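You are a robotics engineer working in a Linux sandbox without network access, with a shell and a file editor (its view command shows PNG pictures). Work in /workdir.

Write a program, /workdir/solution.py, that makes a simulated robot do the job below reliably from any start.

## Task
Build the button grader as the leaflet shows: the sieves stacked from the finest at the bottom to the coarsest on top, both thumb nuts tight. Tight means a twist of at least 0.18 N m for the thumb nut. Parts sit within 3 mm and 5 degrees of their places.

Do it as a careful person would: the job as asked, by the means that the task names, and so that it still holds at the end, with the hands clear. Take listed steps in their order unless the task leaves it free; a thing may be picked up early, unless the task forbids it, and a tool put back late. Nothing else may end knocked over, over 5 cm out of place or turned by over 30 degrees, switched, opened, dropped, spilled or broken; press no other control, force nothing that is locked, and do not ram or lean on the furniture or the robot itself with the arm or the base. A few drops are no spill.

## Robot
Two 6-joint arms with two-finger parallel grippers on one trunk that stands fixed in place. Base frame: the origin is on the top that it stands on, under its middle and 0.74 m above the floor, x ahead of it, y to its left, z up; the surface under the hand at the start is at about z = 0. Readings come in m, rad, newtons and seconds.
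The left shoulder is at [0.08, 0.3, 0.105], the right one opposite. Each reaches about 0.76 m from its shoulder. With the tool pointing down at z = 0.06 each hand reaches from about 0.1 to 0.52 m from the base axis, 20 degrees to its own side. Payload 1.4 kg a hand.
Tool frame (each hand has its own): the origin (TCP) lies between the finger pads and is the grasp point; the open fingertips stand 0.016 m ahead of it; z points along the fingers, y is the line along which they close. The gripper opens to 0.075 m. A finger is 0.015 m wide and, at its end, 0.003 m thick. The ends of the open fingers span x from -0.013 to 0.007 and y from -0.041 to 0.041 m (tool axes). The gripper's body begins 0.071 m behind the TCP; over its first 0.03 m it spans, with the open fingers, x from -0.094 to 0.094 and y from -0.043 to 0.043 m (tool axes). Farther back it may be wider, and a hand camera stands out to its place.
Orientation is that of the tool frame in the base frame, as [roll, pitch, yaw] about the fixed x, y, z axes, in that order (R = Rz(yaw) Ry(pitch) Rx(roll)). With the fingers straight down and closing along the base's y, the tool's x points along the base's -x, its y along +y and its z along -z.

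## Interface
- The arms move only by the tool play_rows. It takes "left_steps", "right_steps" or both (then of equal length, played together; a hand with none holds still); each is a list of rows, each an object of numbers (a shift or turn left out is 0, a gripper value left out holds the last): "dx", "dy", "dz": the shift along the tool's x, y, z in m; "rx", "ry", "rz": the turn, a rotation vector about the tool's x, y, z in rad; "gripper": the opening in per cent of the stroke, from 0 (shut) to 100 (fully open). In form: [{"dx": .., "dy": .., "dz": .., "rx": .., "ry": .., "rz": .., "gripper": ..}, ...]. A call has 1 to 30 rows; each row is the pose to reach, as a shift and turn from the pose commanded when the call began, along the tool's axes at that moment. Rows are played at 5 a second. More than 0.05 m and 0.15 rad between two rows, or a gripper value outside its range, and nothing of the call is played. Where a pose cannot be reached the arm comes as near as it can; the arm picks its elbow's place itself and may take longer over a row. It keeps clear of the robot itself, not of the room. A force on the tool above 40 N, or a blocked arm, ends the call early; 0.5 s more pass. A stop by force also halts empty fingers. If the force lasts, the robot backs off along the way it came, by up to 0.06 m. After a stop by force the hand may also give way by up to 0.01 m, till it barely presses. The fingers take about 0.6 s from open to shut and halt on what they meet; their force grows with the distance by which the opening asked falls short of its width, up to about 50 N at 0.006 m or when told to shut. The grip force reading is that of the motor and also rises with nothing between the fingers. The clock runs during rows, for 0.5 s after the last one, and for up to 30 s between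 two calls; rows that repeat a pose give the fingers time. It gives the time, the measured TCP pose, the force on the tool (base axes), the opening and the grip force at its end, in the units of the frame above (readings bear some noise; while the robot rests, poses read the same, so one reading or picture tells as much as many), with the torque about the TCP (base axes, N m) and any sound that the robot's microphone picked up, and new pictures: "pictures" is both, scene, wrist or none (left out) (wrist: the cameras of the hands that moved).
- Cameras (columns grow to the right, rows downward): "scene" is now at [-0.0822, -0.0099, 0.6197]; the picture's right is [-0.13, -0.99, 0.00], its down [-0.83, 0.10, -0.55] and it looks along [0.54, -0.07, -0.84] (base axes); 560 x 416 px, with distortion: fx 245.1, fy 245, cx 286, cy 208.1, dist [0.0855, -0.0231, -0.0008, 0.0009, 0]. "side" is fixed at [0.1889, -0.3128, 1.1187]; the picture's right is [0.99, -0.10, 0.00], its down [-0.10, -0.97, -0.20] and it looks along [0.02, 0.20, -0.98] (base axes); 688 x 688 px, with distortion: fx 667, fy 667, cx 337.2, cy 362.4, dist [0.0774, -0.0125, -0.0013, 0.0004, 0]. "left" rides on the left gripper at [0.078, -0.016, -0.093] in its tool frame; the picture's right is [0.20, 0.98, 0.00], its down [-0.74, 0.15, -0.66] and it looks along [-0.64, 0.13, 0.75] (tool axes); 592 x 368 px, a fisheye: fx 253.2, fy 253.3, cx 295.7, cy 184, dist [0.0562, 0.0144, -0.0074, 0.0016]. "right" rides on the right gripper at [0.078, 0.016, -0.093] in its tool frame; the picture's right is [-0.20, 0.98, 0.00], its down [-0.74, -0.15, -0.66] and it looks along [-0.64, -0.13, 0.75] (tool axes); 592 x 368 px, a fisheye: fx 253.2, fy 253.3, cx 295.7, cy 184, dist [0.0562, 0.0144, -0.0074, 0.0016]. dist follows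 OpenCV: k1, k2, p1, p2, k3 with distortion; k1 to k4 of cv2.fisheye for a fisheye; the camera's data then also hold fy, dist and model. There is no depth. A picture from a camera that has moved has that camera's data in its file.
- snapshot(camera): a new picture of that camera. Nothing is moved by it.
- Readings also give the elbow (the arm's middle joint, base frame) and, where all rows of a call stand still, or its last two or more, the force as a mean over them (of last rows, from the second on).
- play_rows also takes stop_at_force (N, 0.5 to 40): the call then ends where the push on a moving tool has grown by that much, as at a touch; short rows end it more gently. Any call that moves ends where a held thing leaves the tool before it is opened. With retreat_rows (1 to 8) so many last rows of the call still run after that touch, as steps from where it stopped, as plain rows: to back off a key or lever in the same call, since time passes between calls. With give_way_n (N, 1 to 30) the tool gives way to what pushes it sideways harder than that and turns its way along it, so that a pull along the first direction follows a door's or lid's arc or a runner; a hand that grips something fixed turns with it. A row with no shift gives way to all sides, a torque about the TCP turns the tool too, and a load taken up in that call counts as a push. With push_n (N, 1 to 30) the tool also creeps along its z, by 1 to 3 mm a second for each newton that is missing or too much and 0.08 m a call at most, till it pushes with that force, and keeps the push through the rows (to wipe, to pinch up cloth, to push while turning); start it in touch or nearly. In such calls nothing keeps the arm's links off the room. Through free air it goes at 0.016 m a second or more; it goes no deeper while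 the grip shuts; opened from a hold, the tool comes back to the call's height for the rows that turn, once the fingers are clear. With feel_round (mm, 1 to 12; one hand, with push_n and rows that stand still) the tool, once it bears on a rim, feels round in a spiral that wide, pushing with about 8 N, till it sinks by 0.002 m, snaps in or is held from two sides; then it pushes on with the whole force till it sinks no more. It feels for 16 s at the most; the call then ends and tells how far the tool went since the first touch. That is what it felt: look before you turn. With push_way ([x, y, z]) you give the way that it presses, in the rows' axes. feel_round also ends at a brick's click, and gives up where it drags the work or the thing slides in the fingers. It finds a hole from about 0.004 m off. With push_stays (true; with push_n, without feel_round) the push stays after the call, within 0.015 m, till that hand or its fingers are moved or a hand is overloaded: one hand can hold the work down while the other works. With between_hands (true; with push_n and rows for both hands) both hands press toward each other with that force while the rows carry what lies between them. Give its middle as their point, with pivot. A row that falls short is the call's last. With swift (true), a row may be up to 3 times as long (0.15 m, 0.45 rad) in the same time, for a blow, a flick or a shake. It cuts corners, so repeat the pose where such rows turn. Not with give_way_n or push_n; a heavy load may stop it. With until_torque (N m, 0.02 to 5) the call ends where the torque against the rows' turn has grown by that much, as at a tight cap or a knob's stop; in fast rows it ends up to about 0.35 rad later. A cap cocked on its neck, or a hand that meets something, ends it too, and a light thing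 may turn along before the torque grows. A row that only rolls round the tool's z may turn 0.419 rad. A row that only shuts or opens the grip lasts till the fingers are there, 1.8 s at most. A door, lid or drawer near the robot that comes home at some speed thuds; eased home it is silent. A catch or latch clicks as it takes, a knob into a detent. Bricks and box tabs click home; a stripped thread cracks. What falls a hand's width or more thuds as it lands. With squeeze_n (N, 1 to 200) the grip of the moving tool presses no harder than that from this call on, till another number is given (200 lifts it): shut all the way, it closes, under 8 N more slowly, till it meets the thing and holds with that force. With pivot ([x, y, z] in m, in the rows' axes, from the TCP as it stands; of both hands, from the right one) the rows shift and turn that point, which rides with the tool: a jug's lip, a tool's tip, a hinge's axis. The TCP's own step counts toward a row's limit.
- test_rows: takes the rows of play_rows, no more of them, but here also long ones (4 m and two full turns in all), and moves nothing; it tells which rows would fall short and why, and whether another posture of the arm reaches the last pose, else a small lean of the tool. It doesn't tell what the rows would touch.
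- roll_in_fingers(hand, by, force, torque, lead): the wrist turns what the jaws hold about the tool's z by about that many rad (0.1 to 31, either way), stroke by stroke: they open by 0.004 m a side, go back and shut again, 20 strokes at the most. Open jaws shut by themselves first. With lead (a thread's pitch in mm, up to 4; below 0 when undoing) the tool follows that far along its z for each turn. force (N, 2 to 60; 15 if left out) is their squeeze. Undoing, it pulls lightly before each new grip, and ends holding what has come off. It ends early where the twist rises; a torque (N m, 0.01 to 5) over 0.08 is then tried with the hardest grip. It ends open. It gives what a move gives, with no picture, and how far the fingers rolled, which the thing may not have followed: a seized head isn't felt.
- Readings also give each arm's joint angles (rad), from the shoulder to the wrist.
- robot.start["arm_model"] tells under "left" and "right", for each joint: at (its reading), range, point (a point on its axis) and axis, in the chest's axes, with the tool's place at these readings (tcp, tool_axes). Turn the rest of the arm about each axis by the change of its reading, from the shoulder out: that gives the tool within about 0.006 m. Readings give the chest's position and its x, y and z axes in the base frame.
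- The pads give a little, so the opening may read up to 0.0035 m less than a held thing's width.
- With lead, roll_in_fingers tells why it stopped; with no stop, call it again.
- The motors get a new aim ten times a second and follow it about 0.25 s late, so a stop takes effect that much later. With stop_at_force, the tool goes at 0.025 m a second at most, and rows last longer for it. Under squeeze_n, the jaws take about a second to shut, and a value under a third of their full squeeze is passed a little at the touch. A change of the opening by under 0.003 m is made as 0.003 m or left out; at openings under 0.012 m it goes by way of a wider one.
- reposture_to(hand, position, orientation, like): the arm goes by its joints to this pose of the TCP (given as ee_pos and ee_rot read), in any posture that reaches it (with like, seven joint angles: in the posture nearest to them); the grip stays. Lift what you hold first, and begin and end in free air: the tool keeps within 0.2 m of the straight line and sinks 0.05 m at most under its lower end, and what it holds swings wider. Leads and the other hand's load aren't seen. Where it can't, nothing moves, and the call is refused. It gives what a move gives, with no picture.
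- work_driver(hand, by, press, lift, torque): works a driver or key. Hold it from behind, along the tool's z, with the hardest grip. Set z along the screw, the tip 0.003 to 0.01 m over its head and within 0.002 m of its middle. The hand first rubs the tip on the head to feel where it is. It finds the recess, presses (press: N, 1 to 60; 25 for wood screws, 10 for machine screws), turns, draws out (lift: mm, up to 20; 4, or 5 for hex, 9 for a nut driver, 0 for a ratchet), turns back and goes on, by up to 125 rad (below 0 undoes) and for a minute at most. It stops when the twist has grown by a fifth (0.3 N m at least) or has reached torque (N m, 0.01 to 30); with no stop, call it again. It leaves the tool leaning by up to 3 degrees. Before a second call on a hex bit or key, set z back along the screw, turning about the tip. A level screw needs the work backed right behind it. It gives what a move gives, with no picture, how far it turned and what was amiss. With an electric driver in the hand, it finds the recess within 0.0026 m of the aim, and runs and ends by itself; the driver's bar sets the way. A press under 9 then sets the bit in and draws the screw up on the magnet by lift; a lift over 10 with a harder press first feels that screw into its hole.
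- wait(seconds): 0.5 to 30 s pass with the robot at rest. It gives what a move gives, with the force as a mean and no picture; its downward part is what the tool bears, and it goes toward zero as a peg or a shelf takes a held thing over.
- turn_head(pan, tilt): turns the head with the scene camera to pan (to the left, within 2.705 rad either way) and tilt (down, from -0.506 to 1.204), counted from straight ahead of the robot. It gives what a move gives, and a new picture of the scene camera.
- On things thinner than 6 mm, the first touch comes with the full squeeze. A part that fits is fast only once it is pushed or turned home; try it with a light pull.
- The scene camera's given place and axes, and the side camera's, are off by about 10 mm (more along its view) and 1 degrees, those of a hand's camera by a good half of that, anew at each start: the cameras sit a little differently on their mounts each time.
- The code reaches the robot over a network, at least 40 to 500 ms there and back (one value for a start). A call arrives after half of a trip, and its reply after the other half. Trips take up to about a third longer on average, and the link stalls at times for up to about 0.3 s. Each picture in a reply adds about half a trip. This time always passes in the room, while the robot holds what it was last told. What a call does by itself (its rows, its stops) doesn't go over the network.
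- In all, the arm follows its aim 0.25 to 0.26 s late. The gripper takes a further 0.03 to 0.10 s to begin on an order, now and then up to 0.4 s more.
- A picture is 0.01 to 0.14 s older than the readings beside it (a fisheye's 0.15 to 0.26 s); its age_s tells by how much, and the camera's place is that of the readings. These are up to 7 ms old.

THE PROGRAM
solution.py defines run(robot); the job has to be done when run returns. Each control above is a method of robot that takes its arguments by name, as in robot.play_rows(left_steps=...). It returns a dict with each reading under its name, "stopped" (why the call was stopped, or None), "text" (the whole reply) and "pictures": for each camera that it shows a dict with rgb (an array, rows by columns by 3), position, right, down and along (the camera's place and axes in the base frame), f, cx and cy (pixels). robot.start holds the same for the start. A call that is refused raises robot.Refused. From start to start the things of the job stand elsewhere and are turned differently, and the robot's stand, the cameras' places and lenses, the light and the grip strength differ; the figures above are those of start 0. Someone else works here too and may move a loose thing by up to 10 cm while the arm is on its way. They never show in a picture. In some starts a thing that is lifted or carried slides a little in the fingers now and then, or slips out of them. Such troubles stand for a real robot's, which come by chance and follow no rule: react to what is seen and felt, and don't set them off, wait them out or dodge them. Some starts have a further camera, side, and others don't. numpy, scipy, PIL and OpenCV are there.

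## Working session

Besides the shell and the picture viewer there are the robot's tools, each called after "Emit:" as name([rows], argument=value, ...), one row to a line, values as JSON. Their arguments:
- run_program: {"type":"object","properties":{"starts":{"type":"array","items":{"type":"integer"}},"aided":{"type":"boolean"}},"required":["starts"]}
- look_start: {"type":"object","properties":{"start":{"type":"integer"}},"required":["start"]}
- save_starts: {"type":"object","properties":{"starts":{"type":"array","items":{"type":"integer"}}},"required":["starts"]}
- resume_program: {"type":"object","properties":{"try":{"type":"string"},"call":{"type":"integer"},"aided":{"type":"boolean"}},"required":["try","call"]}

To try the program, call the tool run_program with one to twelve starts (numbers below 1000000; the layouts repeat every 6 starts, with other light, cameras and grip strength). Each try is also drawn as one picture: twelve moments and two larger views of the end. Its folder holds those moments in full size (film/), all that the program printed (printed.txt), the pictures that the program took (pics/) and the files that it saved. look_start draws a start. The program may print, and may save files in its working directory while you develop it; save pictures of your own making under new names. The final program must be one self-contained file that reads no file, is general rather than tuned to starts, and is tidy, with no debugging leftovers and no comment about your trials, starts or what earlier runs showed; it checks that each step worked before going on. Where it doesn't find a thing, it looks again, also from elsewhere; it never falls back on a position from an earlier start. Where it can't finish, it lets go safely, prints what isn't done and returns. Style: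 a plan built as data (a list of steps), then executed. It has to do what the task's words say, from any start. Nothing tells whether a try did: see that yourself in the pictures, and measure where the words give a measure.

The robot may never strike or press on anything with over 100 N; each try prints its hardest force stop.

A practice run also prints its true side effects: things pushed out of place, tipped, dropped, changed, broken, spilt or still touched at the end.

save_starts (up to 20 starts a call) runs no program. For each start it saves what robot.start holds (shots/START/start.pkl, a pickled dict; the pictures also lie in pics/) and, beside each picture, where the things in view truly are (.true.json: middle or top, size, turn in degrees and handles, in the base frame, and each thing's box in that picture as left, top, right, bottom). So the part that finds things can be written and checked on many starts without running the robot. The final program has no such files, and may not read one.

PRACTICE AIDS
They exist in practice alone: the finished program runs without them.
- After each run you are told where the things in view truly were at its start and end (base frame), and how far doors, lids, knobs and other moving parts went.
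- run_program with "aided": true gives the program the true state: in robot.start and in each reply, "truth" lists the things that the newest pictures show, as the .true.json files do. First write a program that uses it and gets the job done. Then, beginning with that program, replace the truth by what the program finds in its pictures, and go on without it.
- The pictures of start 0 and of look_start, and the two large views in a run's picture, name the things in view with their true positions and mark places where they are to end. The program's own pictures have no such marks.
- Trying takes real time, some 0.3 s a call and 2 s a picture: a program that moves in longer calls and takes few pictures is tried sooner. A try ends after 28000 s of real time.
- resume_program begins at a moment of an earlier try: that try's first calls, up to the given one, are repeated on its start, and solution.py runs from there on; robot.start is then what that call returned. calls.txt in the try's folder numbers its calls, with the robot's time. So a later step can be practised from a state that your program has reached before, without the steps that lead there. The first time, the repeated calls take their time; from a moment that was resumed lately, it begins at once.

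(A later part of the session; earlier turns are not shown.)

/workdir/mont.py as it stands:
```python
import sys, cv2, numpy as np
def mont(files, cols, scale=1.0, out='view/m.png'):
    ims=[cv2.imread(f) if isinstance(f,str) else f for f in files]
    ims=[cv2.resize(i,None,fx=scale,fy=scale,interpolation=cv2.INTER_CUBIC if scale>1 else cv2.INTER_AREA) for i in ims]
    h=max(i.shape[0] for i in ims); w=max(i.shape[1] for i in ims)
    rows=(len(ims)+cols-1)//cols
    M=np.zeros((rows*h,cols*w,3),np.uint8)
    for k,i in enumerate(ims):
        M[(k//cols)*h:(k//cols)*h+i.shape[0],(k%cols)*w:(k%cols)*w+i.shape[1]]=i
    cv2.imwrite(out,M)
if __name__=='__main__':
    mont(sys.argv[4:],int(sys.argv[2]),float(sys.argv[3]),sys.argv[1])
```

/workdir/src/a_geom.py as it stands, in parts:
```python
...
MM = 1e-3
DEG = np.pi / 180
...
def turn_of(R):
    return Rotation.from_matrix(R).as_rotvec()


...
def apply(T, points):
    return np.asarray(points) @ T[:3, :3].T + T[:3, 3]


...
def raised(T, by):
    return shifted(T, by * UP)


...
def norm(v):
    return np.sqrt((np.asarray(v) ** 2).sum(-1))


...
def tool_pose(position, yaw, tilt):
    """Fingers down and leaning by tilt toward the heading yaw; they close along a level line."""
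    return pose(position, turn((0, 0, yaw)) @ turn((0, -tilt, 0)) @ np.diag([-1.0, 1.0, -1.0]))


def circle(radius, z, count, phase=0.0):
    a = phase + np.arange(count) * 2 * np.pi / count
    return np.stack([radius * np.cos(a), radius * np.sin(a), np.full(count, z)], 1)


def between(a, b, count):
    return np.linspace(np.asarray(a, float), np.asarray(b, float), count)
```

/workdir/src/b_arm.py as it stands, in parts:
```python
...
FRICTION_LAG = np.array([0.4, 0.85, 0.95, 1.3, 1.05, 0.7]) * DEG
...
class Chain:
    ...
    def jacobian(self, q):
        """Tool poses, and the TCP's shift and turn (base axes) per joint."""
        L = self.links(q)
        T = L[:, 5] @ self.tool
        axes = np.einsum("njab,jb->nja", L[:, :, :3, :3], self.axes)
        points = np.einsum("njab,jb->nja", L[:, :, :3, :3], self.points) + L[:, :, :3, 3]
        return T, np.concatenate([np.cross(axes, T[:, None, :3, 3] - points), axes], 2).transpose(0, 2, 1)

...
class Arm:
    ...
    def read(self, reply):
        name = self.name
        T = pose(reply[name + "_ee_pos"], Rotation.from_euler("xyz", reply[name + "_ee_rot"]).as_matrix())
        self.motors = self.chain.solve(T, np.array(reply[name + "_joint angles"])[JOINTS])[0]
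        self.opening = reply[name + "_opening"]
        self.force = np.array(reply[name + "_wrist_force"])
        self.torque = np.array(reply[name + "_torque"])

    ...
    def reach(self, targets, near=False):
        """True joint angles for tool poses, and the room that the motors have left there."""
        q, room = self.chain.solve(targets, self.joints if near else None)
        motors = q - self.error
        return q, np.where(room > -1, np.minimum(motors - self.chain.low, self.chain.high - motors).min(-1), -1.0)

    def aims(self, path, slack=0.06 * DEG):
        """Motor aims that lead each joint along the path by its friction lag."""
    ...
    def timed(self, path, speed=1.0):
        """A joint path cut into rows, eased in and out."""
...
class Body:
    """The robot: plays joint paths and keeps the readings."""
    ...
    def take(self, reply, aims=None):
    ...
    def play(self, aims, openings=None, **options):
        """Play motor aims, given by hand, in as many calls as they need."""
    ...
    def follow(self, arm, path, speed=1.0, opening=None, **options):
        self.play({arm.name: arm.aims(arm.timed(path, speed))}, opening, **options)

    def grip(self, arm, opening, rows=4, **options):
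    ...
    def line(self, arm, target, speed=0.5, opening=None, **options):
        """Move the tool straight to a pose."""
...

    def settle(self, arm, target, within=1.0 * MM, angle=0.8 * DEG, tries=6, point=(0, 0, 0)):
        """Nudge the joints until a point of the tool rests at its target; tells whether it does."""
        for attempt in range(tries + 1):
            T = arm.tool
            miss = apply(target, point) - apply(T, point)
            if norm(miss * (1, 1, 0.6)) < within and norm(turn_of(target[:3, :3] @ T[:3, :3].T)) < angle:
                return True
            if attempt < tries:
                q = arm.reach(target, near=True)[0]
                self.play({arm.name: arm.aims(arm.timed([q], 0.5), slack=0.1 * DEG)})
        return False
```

Emit:
run_program(starts=[0], aided=true)

```text
start 0: the program ran to its end; ended at 143 s after 112 calls; force stops 0; side effects: none; picture: runs/007_start0/film.png
truly, at the start (base frame, m): grader base middle [0.27, -0.057, 0.118], turned -90.0 degrees; catch pan middle [0.182, -0.241, 0.013], turned -84.0 degrees; sieve middle [0.368, 0.26, 0.015], turned -117.0 degrees; sieve middle [0.212, -0.414, 0.015], turned -89.0 degrees; sieve middle [0.233, 0.13, 0.015], turned -99.0 degrees; sieve middle [0.381, -0.248, 0.015], turned -93.0 degrees; sieve middle [0.214, 0.289, 0.015], turned -74.0 degrees; sieve middle [0.368, 0.13, 0.015], turned -72.0 degrees; grader lid middle [0.383, -0.391, 0.014], turned -82.0 degrees; clamp bar middle [0.41, -0.058, 0.007], turned -95.0 degrees; rubber washer middle [0.391, 0.391, 0.005], turned -82.0 degrees; rubber washer middle [0.48, -0.417, 0.005], turned -75.0 degrees; thumb nut middle [0.273, 0.393, 0.009], turned -114.0 degrees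; thumb nut middle [0.231, -0.505, 0.009], turned -110.0 degrees; leaflet middle [0.569, 0.242, 0.133], turned -88.0 degrees
truly, at the end (base frame, m): grader base middle [0.27, -0.057, 0.118], turned -90.0 degrees; catch pan middle [0.182, -0.241, 0.013], turned -84.0 degrees; sieve middle [0.368, 0.26, 0.015], turned -117.0 degrees; sieve middle [0.212, -0.414, 0.015], turned -89.0 degrees; sieve middle [0.233, 0.13, 0.015], turned -99.0 degrees; sieve middle [0.381, -0.248, 0.015], turned -93.0 degrees; sieve middle [0.214, 0.289, 0.015], turned -74.0 degrees; sieve middle [0.368, 0.13, 0.015], turned -72.0 degrees; grader lid middle [0.383, -0.391, 0.014], turned -82.0 degrees; clamp bar middle [0.41, -0.058, 0.007], turned -95.0 degrees; rubber washer middle [0.391, 0.391, 0.005], turned -82.0 degrees; rubber washer middle [0.48, -0.417, 0.005], turned -75.0 degrees; thumb nut middle [0.273, 0.393, 0.009], turned -114.0 degrees; thumb nut middle [0.231, -0.505, 0.009], turned -110.0 degrees; leaflet middle [0.569, 0.242, 0.133], turned -88.0 degrees
[1.9, 1.2, 0.9, 1.7, 1.3, 2.3, 0.4] [ 0.08 -0.16 -0.08] down [ 1.08 -0.09  0.56 -0.02  0.2   0.12]
[1.0, 1.2, 1.6, 1.2, 1.3, 2.1, 1.9] [-0.03  0.12 -0.12] down [-0.7   0.23 -0.47 -0.06  0.27  0.11]
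[1.7, 1.3, 1.4, 1.0, 1.2, 1.7, 1.0] [-0.08 -0.03  0.07] down [-1.22  0.5  -0.53  0.03  0.12  0.15]
[1.0, 0.7, 0.7, 1.2, 3.1, 2.1, 1.3] [ 0.02 -0.15 -0.07] down [-0.14  0.59 -2.49  0.43  0.25 -0.22]
[2.4, 2.0, 1.1, 0.4, 0.9, 2.7, 2.5] [-0.01  0.42  0.27] down [-0.49  0.41  0.71  0.07  0.21  0.1 ]
[1.0, 2.0, 2.2, 0.7, 1.5, 1.3, 2.0] [-0.28  0.08 -0.08] down [ 0.7   0.74 -3.02  0.48  0.15  0.04]
[1.6, 1.2, 2.4, 2.2, 3.2, 3.2, 1.2] [ 0.05 -0.1   0.21] down [-0.82 -1.02 -1.39  0.26  0.55 -0.02]
[1.5, 1.9, 1.2, 1.7, 1.1, 1.8, 1.3] [ 0.12  0.25 -0.38] down [-1.33  1.17  0.86  0.08  0.05 -0.09]
[2.3, 2.8, 2.2, 0.9, 1.9, 2.1, 2.9] [ 0.25  0.28 -0.17] down [-0.81  0.41 -0.31  0.33  0.36  0.06]
[1.5, 0.5, 1.5, 0.6, 1.1, 2.1, 0.8] [ 0.28  0.18 -0.01] down [-0.85 -0.67  0.44 -0.19 -0.09 -0.22]
[2.2, 0.8, 1.4, 0.9, 2.7, 1.5, 1.0] [-0.07  0.04  0.41] down [-1.59 -1.21 -1.17  0.36  0.49 -0.4 ]
[2.0, 3.8, 2.0, 0.7, 0.5, 1.0, 1.2] [-0.19 -0.25 -0.12] down [ 0.2   0.68 -1.19  0.2  -0.02 -0.  ]
[2.3, 2.6, 1.0, 1.7, 1.2, 1.6, 1.7] [0.27 0.35 0.06] down [ 0.06  0.54  0.92  0.06 -0.19 -0.08]
[1.0, 3.2, 2.1, 2.2, 1.1, 1.8, 0.8] [-0.1  -0.18 -0.29] down [-0.49  0.39 -2.14  0.25  0.3  -0.09]
```

```bash
cd /workdir; python3 - <<'E'
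import pickle, numpy as np
import matplotlib; matplotlib.use('Agg')
import matplotlib.pyplot as plt
L=np.degrees(np.array(pickle.load(open('runs/007_start0/log.pkl','rb'))))
f,ax=plt.subplots(2,6,figsize=(20,7))
for j in range(6):
    want,l0,cmd,got=L[:,:,j].T
    ax[0,j].scatter(cmd,got,c=l0*np.sign(cmd),s=12); ax[0,j].grid(); ax[0,j].set_title(f'j{j} cmd-q vs moved')
    ax[1,j].scatter(want,got,s=12); ax[1,j].grid(); ax[1,j].set_title('want vs moved')
plt.tight_layout(); plt.savefig('view/m.png',dpi=80)
E
```

```text
Traceback (most recent call last):
  File "<stdin>", line 2, in <module>
ModuleNotFoundError: No module named 'matplotlib'
```

View /workdir/view/m.png

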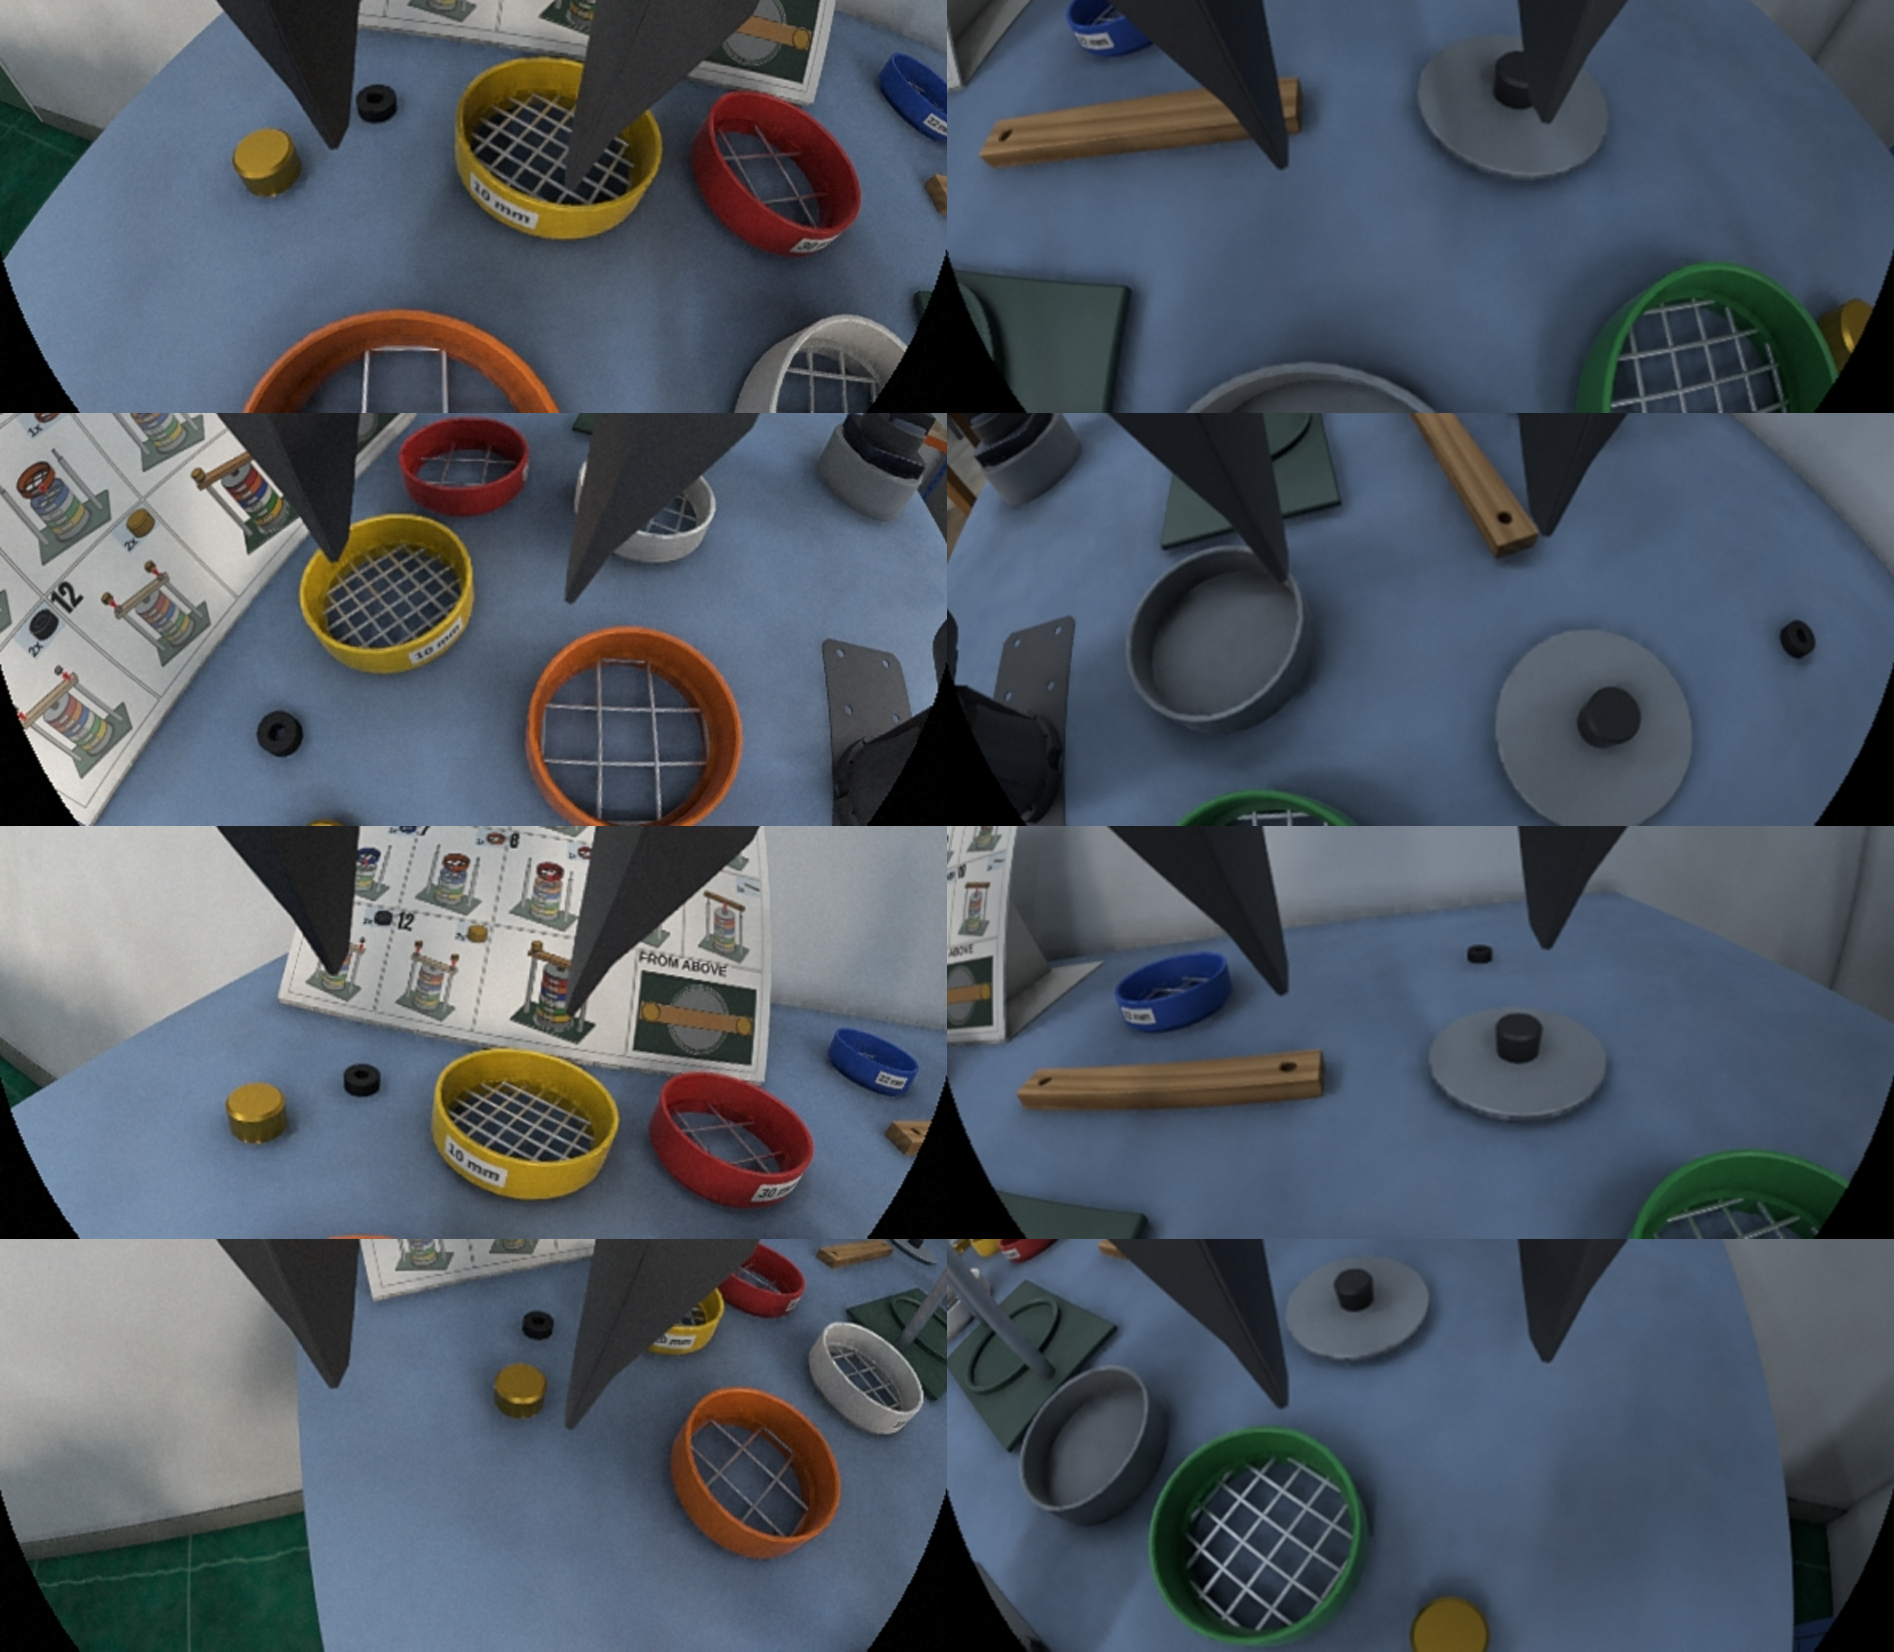

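```bash
cd /workdir; cat > dev/plot.py <<'E'
import cv2, numpy as np
def scatter(x,y,xr,yr,title='',size=(300,260),c=None,gx=0.5,gy=0.5):
    im=np.full((size[1],size[0],3),255,np.uint8)
    px=lambda a,b:(int((a-xr[0])/(xr[1]-xr[0])*size[0]),int((yr[1]-b)/(yr[1]-yr[0])*size[1]))
    for g in np.arange(np.ceil(xr[0]/gx)*gx,xr[1],gx): cv2.line(im,px(g,yr[0]),px(g,yr[1]),(0,0,0) if abs(g)<1e-9 else (210,210,210))
    for g in np.arange(np.ceil(yr[0]/gy)*gy,yr[1],gy): cv2.line(im,px(xr[0],g),px(xr[1],g),(0,0,0) if abs(g)<1e-9 else (210,210,210))
    for i,(a,b) in enumerate(zip(x,y)): cv2.circle(im,px(a,b),2,(200,0,0) if c is None or not c[i] else (0,0,220),-1)
    cv2.putText(im,title,(3,14),0,0.45,(0,0,0)); cv2.rectangle(im,(0,0),(size[0]-1,size[1]-1),(0,128,0))
    return im
E
python3 - <<'E'
import sys; sys.path.insert(0,'dev')
import pickle, numpy as np
from plot import *
from mont import mont
L=np.degrees(np.array(pickle.load(open('runs/007_start0/log.pkl','rb'))))
T=[]
for j in range(6):
    want,l0,cmd,got=L[:,:,j].T
    T.append(scatter(cmd,got,(-2.2,2.2),(-1,1),f'j{j} aim-q vs moved',c=l0*cmd<0))
mont(T,3,1)
E
```

```text
(no output)
```

View /workdir/view/m.png

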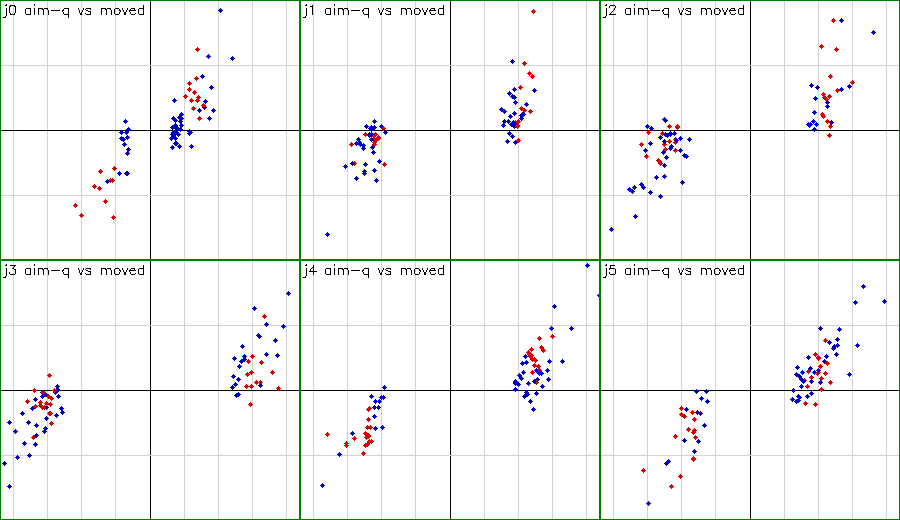

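```bash
cd /workdir; python3 - <<'E'
import re
s=open('src/b_arm.py').read()
i=s.index('    def settle(')
s=s[:i]+'''    def nudge(self, arm, target, point, firmness, vigour):
        """Move the few joints that best cancel a small miss, and leave all joints unloaded."""
        T, J = (a[0] for a in arm.chain.jacobian(arm.joints))
        J[:3] += np.cross(J[3:].T, T[:3, :3] @ point).T
        miss = np.r_[apply(target, point) - apply(T, point), turn_of(target[:3, :3] @ T[:3, :3].T)] * firmness
        J = J * firmness[:, None]
        best = (np.inf, None)
        for count in (1, 2, 3, 4, 6):
            for some in map(list, itertools.combinations(range(6), count)):
                step = np.zeros(6)
                step[some] = np.linalg.lstsq(J[:, some], miss, rcond=None)[0]
                scatter = (J[:, some] ** 2).sum(0) @ (0.13 * DEG + 0.1 * np.abs(step[some])) ** 2
                best = min(best, (((J @ step - miss) ** 2).sum() + scatter, step), key=lambda b: b[0])
        step, start = best[1], arm.motors
        push = start + step + np.sign(step) * FRICTION_LAG * vigour
        ramp = between(start + arm.lag, push, 2 + int(np.abs(push - start - arm.lag).max() / (2 * DEG)))[1:]
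        self.play({arm.name: np.clip(np.vstack([ramp, push, push, start + step]), arm.chain.low, arm.chain.high)})
        moved = (arm.motors - start) * np.sign(step)
        return np.where(step == 0, vigour, np.clip(vigour + 0.6 * (np.abs(step) - moved) / FRICTION_LAG, 0.5, 2.0))

    def settle(self, arm, target, within=1.0 * MM, angle=1.0 * DEG, height=1.5 * MM, tries=6, point=(0, 0, 0)):
        """Nudge until a point of the tool rests at its target; tells whether it does."""
        firmness = 1 / np.array([within, within, height, angle, angle, angle])
        vigour = np.ones(6)
        for attempt in range(tries + 1):
            T = arm.tool
            miss = apply(target, point) - apply(T, point)
            if norm(miss[:2]) < within and abs(miss[2]) < height and norm(turn_of(target[:3, :3] @ T[:3, :3].T)) < angle:
                return True
            if attempt < tries:
                vigour = self.nudge(arm, target, np.array(point, float), firmness, vigour)
        return False


'''
s=s.replace('''        self.play({arm.name: arm.aims(arm.timed(path, speed))}, opening, **options)
''','''        self.play({arm.name: arm.aims(arm.timed(path, speed))}, opening, **options)
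''')
open('src/b_arm.py','w').write(s)
s=open('src/a_geom.py').read().replace('import cv2\n','import itertools\n\nimport cv2\n'); open('src/a_geom.py','w').write(s)
E
cat > src/z_exp.py <<'E'
import pickle
def run(robot):
    b = Body(robot); arm=b.arms['left']; rng=np.random.default_rng(0)
    np.set_printoptions(precision=2,suppress=True,linewidth=200)
    def err(T): 
        C=arm.tool; return np.r_[(C[:3,3]-T[:3,3])*1000, turn_of(C[:3,:3]@T[:3,:3].T)/DEG]
    old=b.nudge; e=[]
    def nud(*a):
        r=old(*a); e.append(err(a[1])); return r
    b.nudge=nud
    for k in range(16):
        T=tool_pose([0.27+rng.uniform(-.03,.03),0.12+rng.uniform(-.03,.03),0.22+rng.uniform(-.02,.02)],rng.uniform(-1,-.3),30*DEG)
        q,room=arm.reach(T); b.follow(arm,[q]); e[:]=[err(T)]
        ok=b.settle(arm,T,0.4*MM,tries=10)
        b.take(robot.wait(seconds=1)); e1=err(T)
        T2=raised(T,-0.003); b.line(arm,T2,0.2); e2=err(T2)
        print(ok,[round(float(norm(x[:2])),1) for x in e], 'wait',e1[:3], 'down',e2[:3])
E
cat src/a_geom.py src/b_arm.py src/z_exp.py > solution.py
```

```text
(no output)
```

Emit:
run_program(starts=[0], aided=true)

```text
start 0: the program ran to its end; ended at 235 s after 139 calls; force stops 0; side effects: none; picture: runs/008_start0/film.png
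truly, at the start (base frame, m): grader base middle [0.27, -0.057, 0.118], turned -90.0 degrees; catch pan middle [0.182, -0.241, 0.013], turned -84.0 degrees; sieve middle [0.368, 0.26, 0.015], turned -117.0 degrees; sieve middle [0.212, -0.414, 0.015], turned -89.0 degrees; sieve middle [0.233, 0.13, 0.015], turned -99.0 degrees; sieve middle [0.381, -0.248, 0.015], turned -93.0 degrees; sieve middle [0.214, 0.289, 0.015], turned -74.0 degrees; sieve middle [0.368, 0.13, 0.015], turned -72.0 degrees; grader lid middle [0.383, -0.391, 0.014], turned -82.0 degrees; clamp bar middle [0.41, -0.058, 0.007], turned -95.0 degrees; rubber washer middle [0.391, 0.391, 0.005], turned -82.0 degrees; rubber washer middle [0.48, -0.417, 0.005], turned -75.0 degrees; thumb nut middle [0.273, 0.393, 0.009], turned -114.0 degrees; thumb nut middle [0.231, -0.505, 0.009], turned -110.0 degrees; leaflet middle [0.569, 0.242, 0.133], turned -88.0 degrees
truly, at the end (base frame, m): grader base middle [0.27, -0.057, 0.118], turned -90.0 degrees; catch pan middle [0.182, -0.241, 0.013], turned -84.0 degrees; sieve middle [0.368, 0.26, 0.015], turned -117.0 degrees; sieve middle [0.212, -0.414, 0.015], turned -89.0 degrees; sieve middle [0.233, 0.13, 0.015], turned -99.0 degrees; sieve middle [0.381, -0.248, 0.015], turned -93.0 degrees; sieve middle [0.214, 0.289, 0.015], turned -74.0 degrees; sieve middle [0.368, 0.13, 0.015], turned -72.0 degrees; grader lid middle [0.383, -0.391, 0.014], turned -82.0 degrees; clamp bar middle [0.41, -0.058, 0.007], turned -95.0 degrees; rubber washer middle [0.391, 0.391, 0.005], turned -82.0 degrees; rubber washer middle [0.48, -0.417, 0.005], turned -75.0 degrees; thumb nut middle [0.273, 0.393, 0.009], turned -114.0 degrees; thumb nut middle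 [0.231, -0.505, 0.009], turned -110.0 degrees; leaflet middle [0.569, 0.242, 0.133], turned -88.0 degrees
True [1.6, 1.6, 0.9, 0.8, 0.8, 0.5, 0.5, 0.2] wait [-0.02  0.21 -0.24] down [-0.92  0.11 -1.24]
True [1.4, 0.9, 0.4, 0.3] wait [ 0.3  -0.17  0.34] down [-0.8   0.03 -0.77]
True [1.2, 0.6, 0.4] wait [-0.22 -0.3  -0.63] down [-0.42 -0.2  -1.23]
True [1.2, 0.4] wait [-0.24  0.28  0.01] down [-0.84 -0.02 -1.19]
True [1.4, 1.6, 1.1, 0.9, 0.0] wait [0.01 0.01 0.91] down [-1.49 -0.29  0.11]
True [0.2] wait [-0.3   0.94 -0.52] down [ 0.3   1.94 -0.92]
False [1.8, 2.0, 1.1, 1.7, 1.3, 1.6, 0.9, 1.1, 1.0, 0.4, 0.5] wait [-0.02  0.48 -0.39] down [-0.92 -0.32  0.01]
True [0.7, 0.2] wait [-0.13  0.27 -0.94] down [-1.53  0.87 -2.04]
True [2.9, 0.5, 0.5, 0.3] wait [-0.01 -0.29 -0.21] down [-0.41  1.31 -0.41]
False [1.3, 1.3, 1.0, 1.0, 0.8, 0.5, 0.5, 3.1, 0.6, 0.3, 0.5] wait [-0.25  0.43  0.34] down [-0.45  0.13 -0.96]
True [0.9, 1.2, 0.9, 0.8, 0.8, 0.8, 1.9, 0.6, 0.5, 0.4, 0.3] wait [ 0.01  0.39 -0.67] down [-0.79 -0.41 -2.47]
True [1.3, 0.9, 0.8, 0.9, 1.3, 1.1, 0.6, 0.9, 0.6, 0.5, 0.3] wait [-0.2   0.18 -0.29] down [-1.5  -0.02 -1.29]
True [1.0, 1.5, 0.9, 0.9, 1.0, 0.6, 1.1, 0.4] wait [-0.44 -0.16 -1.28] down [-0.74  0.04 -1.88]
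False [0.4, 1.3, 0.4, 0.4, 0.6, 1.3, 0.7, 0.8, 0.5, 0.4, 0.5] wait [ 0.01  0.49 -0.14] down [-0.99  0.89 -2.24]
False [1.1, 0.6, 0.5, 0.8, 0.6, 1.0, 1.7, 0.8, 0.7, 1.1, 0.8] wait [-0.92 -0.18 -1.43] down [-2.12  0.12 -1.83]
True [2.3, 2.0, 1.9, 0.1] wait [ 0.03 -0.01  0.07] down [-2.17  1.69 -3.83]
```

```bash
cd /workdir && ls -la . src dev && cat src/a_geom.py
```

```text
.:
total 60
drwxr-xr-x  9 agent agent  4096 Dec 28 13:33 .
drwxr-xr-x 22 root  root   4096 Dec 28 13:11 ..
drwxr-xr-x  2 agent agent  4096 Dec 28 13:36 dev
-rw-r--r--  1 agent agent   643 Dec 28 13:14 mont.py
drwxr-xr-x  2 agent agent  4096 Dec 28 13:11 pics
drwxr-xr-x 14 agent agent  4096 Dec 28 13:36 runs
drwxr-xr-x 22 agent agent  4096 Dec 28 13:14 shots
-rw-r--r--  1 agent agent 14658 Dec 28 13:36 solution.py
drwxr-xr-x  2 agent agent  4096 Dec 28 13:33 src
drwxr-xr-x  3 agent agent  4096 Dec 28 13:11 start0
drwxr-xr-x  2 agent agent  4096 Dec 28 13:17 view

dev:
total 1456
drwxr-xr-x 2 agent agent    4096 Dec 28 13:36 .
drwxr-xr-x 9 agent agent    4096 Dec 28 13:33 ..
-rw-r--r-- 1 agent agent     187 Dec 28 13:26 base.py
-rw-r--r-- 1 agent agent    2043 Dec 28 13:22 cam0.py
-rw-r--r-- 1 agent agent 1423005 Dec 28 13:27 campose.pkl
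-rw-r--r-- 1 agent agent    4988 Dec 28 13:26 campose.py
-rw-r--r-- 1 agent agent     515 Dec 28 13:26 col.py
-rw-r--r-- 1 agent agent    1873 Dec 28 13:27 errfit.py
-rw-r--r-- 1 agent agent     864 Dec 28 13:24 finger.pkl
-rw-r--r-- 1 agent agent    3700 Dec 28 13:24 finger_ba.py
-rw-r--r-- 1 agent agent     443 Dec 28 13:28 fric.py
-rw-r--r-- 1 agent agent    1517 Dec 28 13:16 kin0.py
-rw-r--r-- 1 agent agent    1261 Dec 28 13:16 mv0.py
-rw-r--r-- 1 agent agent     741 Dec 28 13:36 plot.py
-rw-r--r-- 1 agent agent    4679 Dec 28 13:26 trk0.py

src:
total 28
drwxr-xr-x 2 agent agent  4096 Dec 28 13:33 .
drwxr-xr-x 9 agent agent  4096 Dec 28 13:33 ..
-rw-r--r-- 1 agent agent  2050 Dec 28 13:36 a_geom.py
-rw-r--r-- 1 agent agent 11773 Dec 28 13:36 b_arm.py
-rw-r--r-- 1 agent agent   835 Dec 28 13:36 z_exp.py
import itertools

import cv2
import numpy as np
from scipy.optimize import least_squares
from scipy.spatial.transform import Rotation

MM = 1e-3
DEG = np.pi / 180
HANDS = ("left", "right")
UP = np.array([0.0, 0.0, 1.0])


class Trouble(Exception):
    """A step did not work."""


# ---------------------------------------------------------------- geometry

def pose(position=(0, 0, 0), rotation=None):
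    T = np.eye(4)
    T[:3, 3] = position
    if rotation is not None:
        T[:3, :3] = rotation
    return T


def turn(vector):
    return cv2.Rodrigues(np.array(vector, float))[0]


def turn_of(R):
    return Rotation.from_matrix(R).as_rotvec()


def twist(x):
    return pose(x[:3], turn(x[3:6]))


def twist_of(T):
    return np.r_[T[:3, 3], turn_of(T[:3, :3])]


def inverse(T):
    return pose(-T[:3, :3].T @ T[:3, 3], T[:3, :3].T)


def apply(T, points):
    return np.asarray(points) @ T[:3, :3].T + T[:3, 3]


def shifted(T, by):
    return pose(by) @ T


def raised(T, by):
    return shifted(T, by * UP)


def flat(x, y, z=0.0, yaw=0.0):
    return pose((x, y, z), turn((0, 0, yaw)))


def yaw_of(T):
    return np.arctan2(T[1, 0] - T[0, 1], T[0, 0] + T[1, 1])


def lean_of(T):
    return np.arccos(np.clip(T[2, 2], -1, 1))


def wrap(angle, period=2 * np.pi):
    return (angle + period / 2) % period - period / 2


def norm(v):
    return np.sqrt((np.asarray(v) ** 2).sum(-1))


def unit(v):
    return v / (norm(v)[..., None] + 1e-12)


def nearest_rotation(M):
    u, _, vt = np.linalg.svd(M)
    return u @ vt


def tool_pose(position, yaw, tilt):
    """Fingers down and leaning by tilt toward the heading yaw; they close along a level line."""
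    return pose(position, turn((0, 0, yaw)) @ turn((0, -tilt, 0)) @ np.diag([-1.0, 1.0, -1.0]))


def circle(radius, z, count, phase=0.0):
    a = phase + np.arange(count) * 2 * np.pi / count
    return np.stack([radius * np.cos(a), radius * np.sin(a), np.full(count, z)], 1)


def between(a, b, count):
    return np.linspace(np.asarray(a, float), np.asarray(b, float), count)
```

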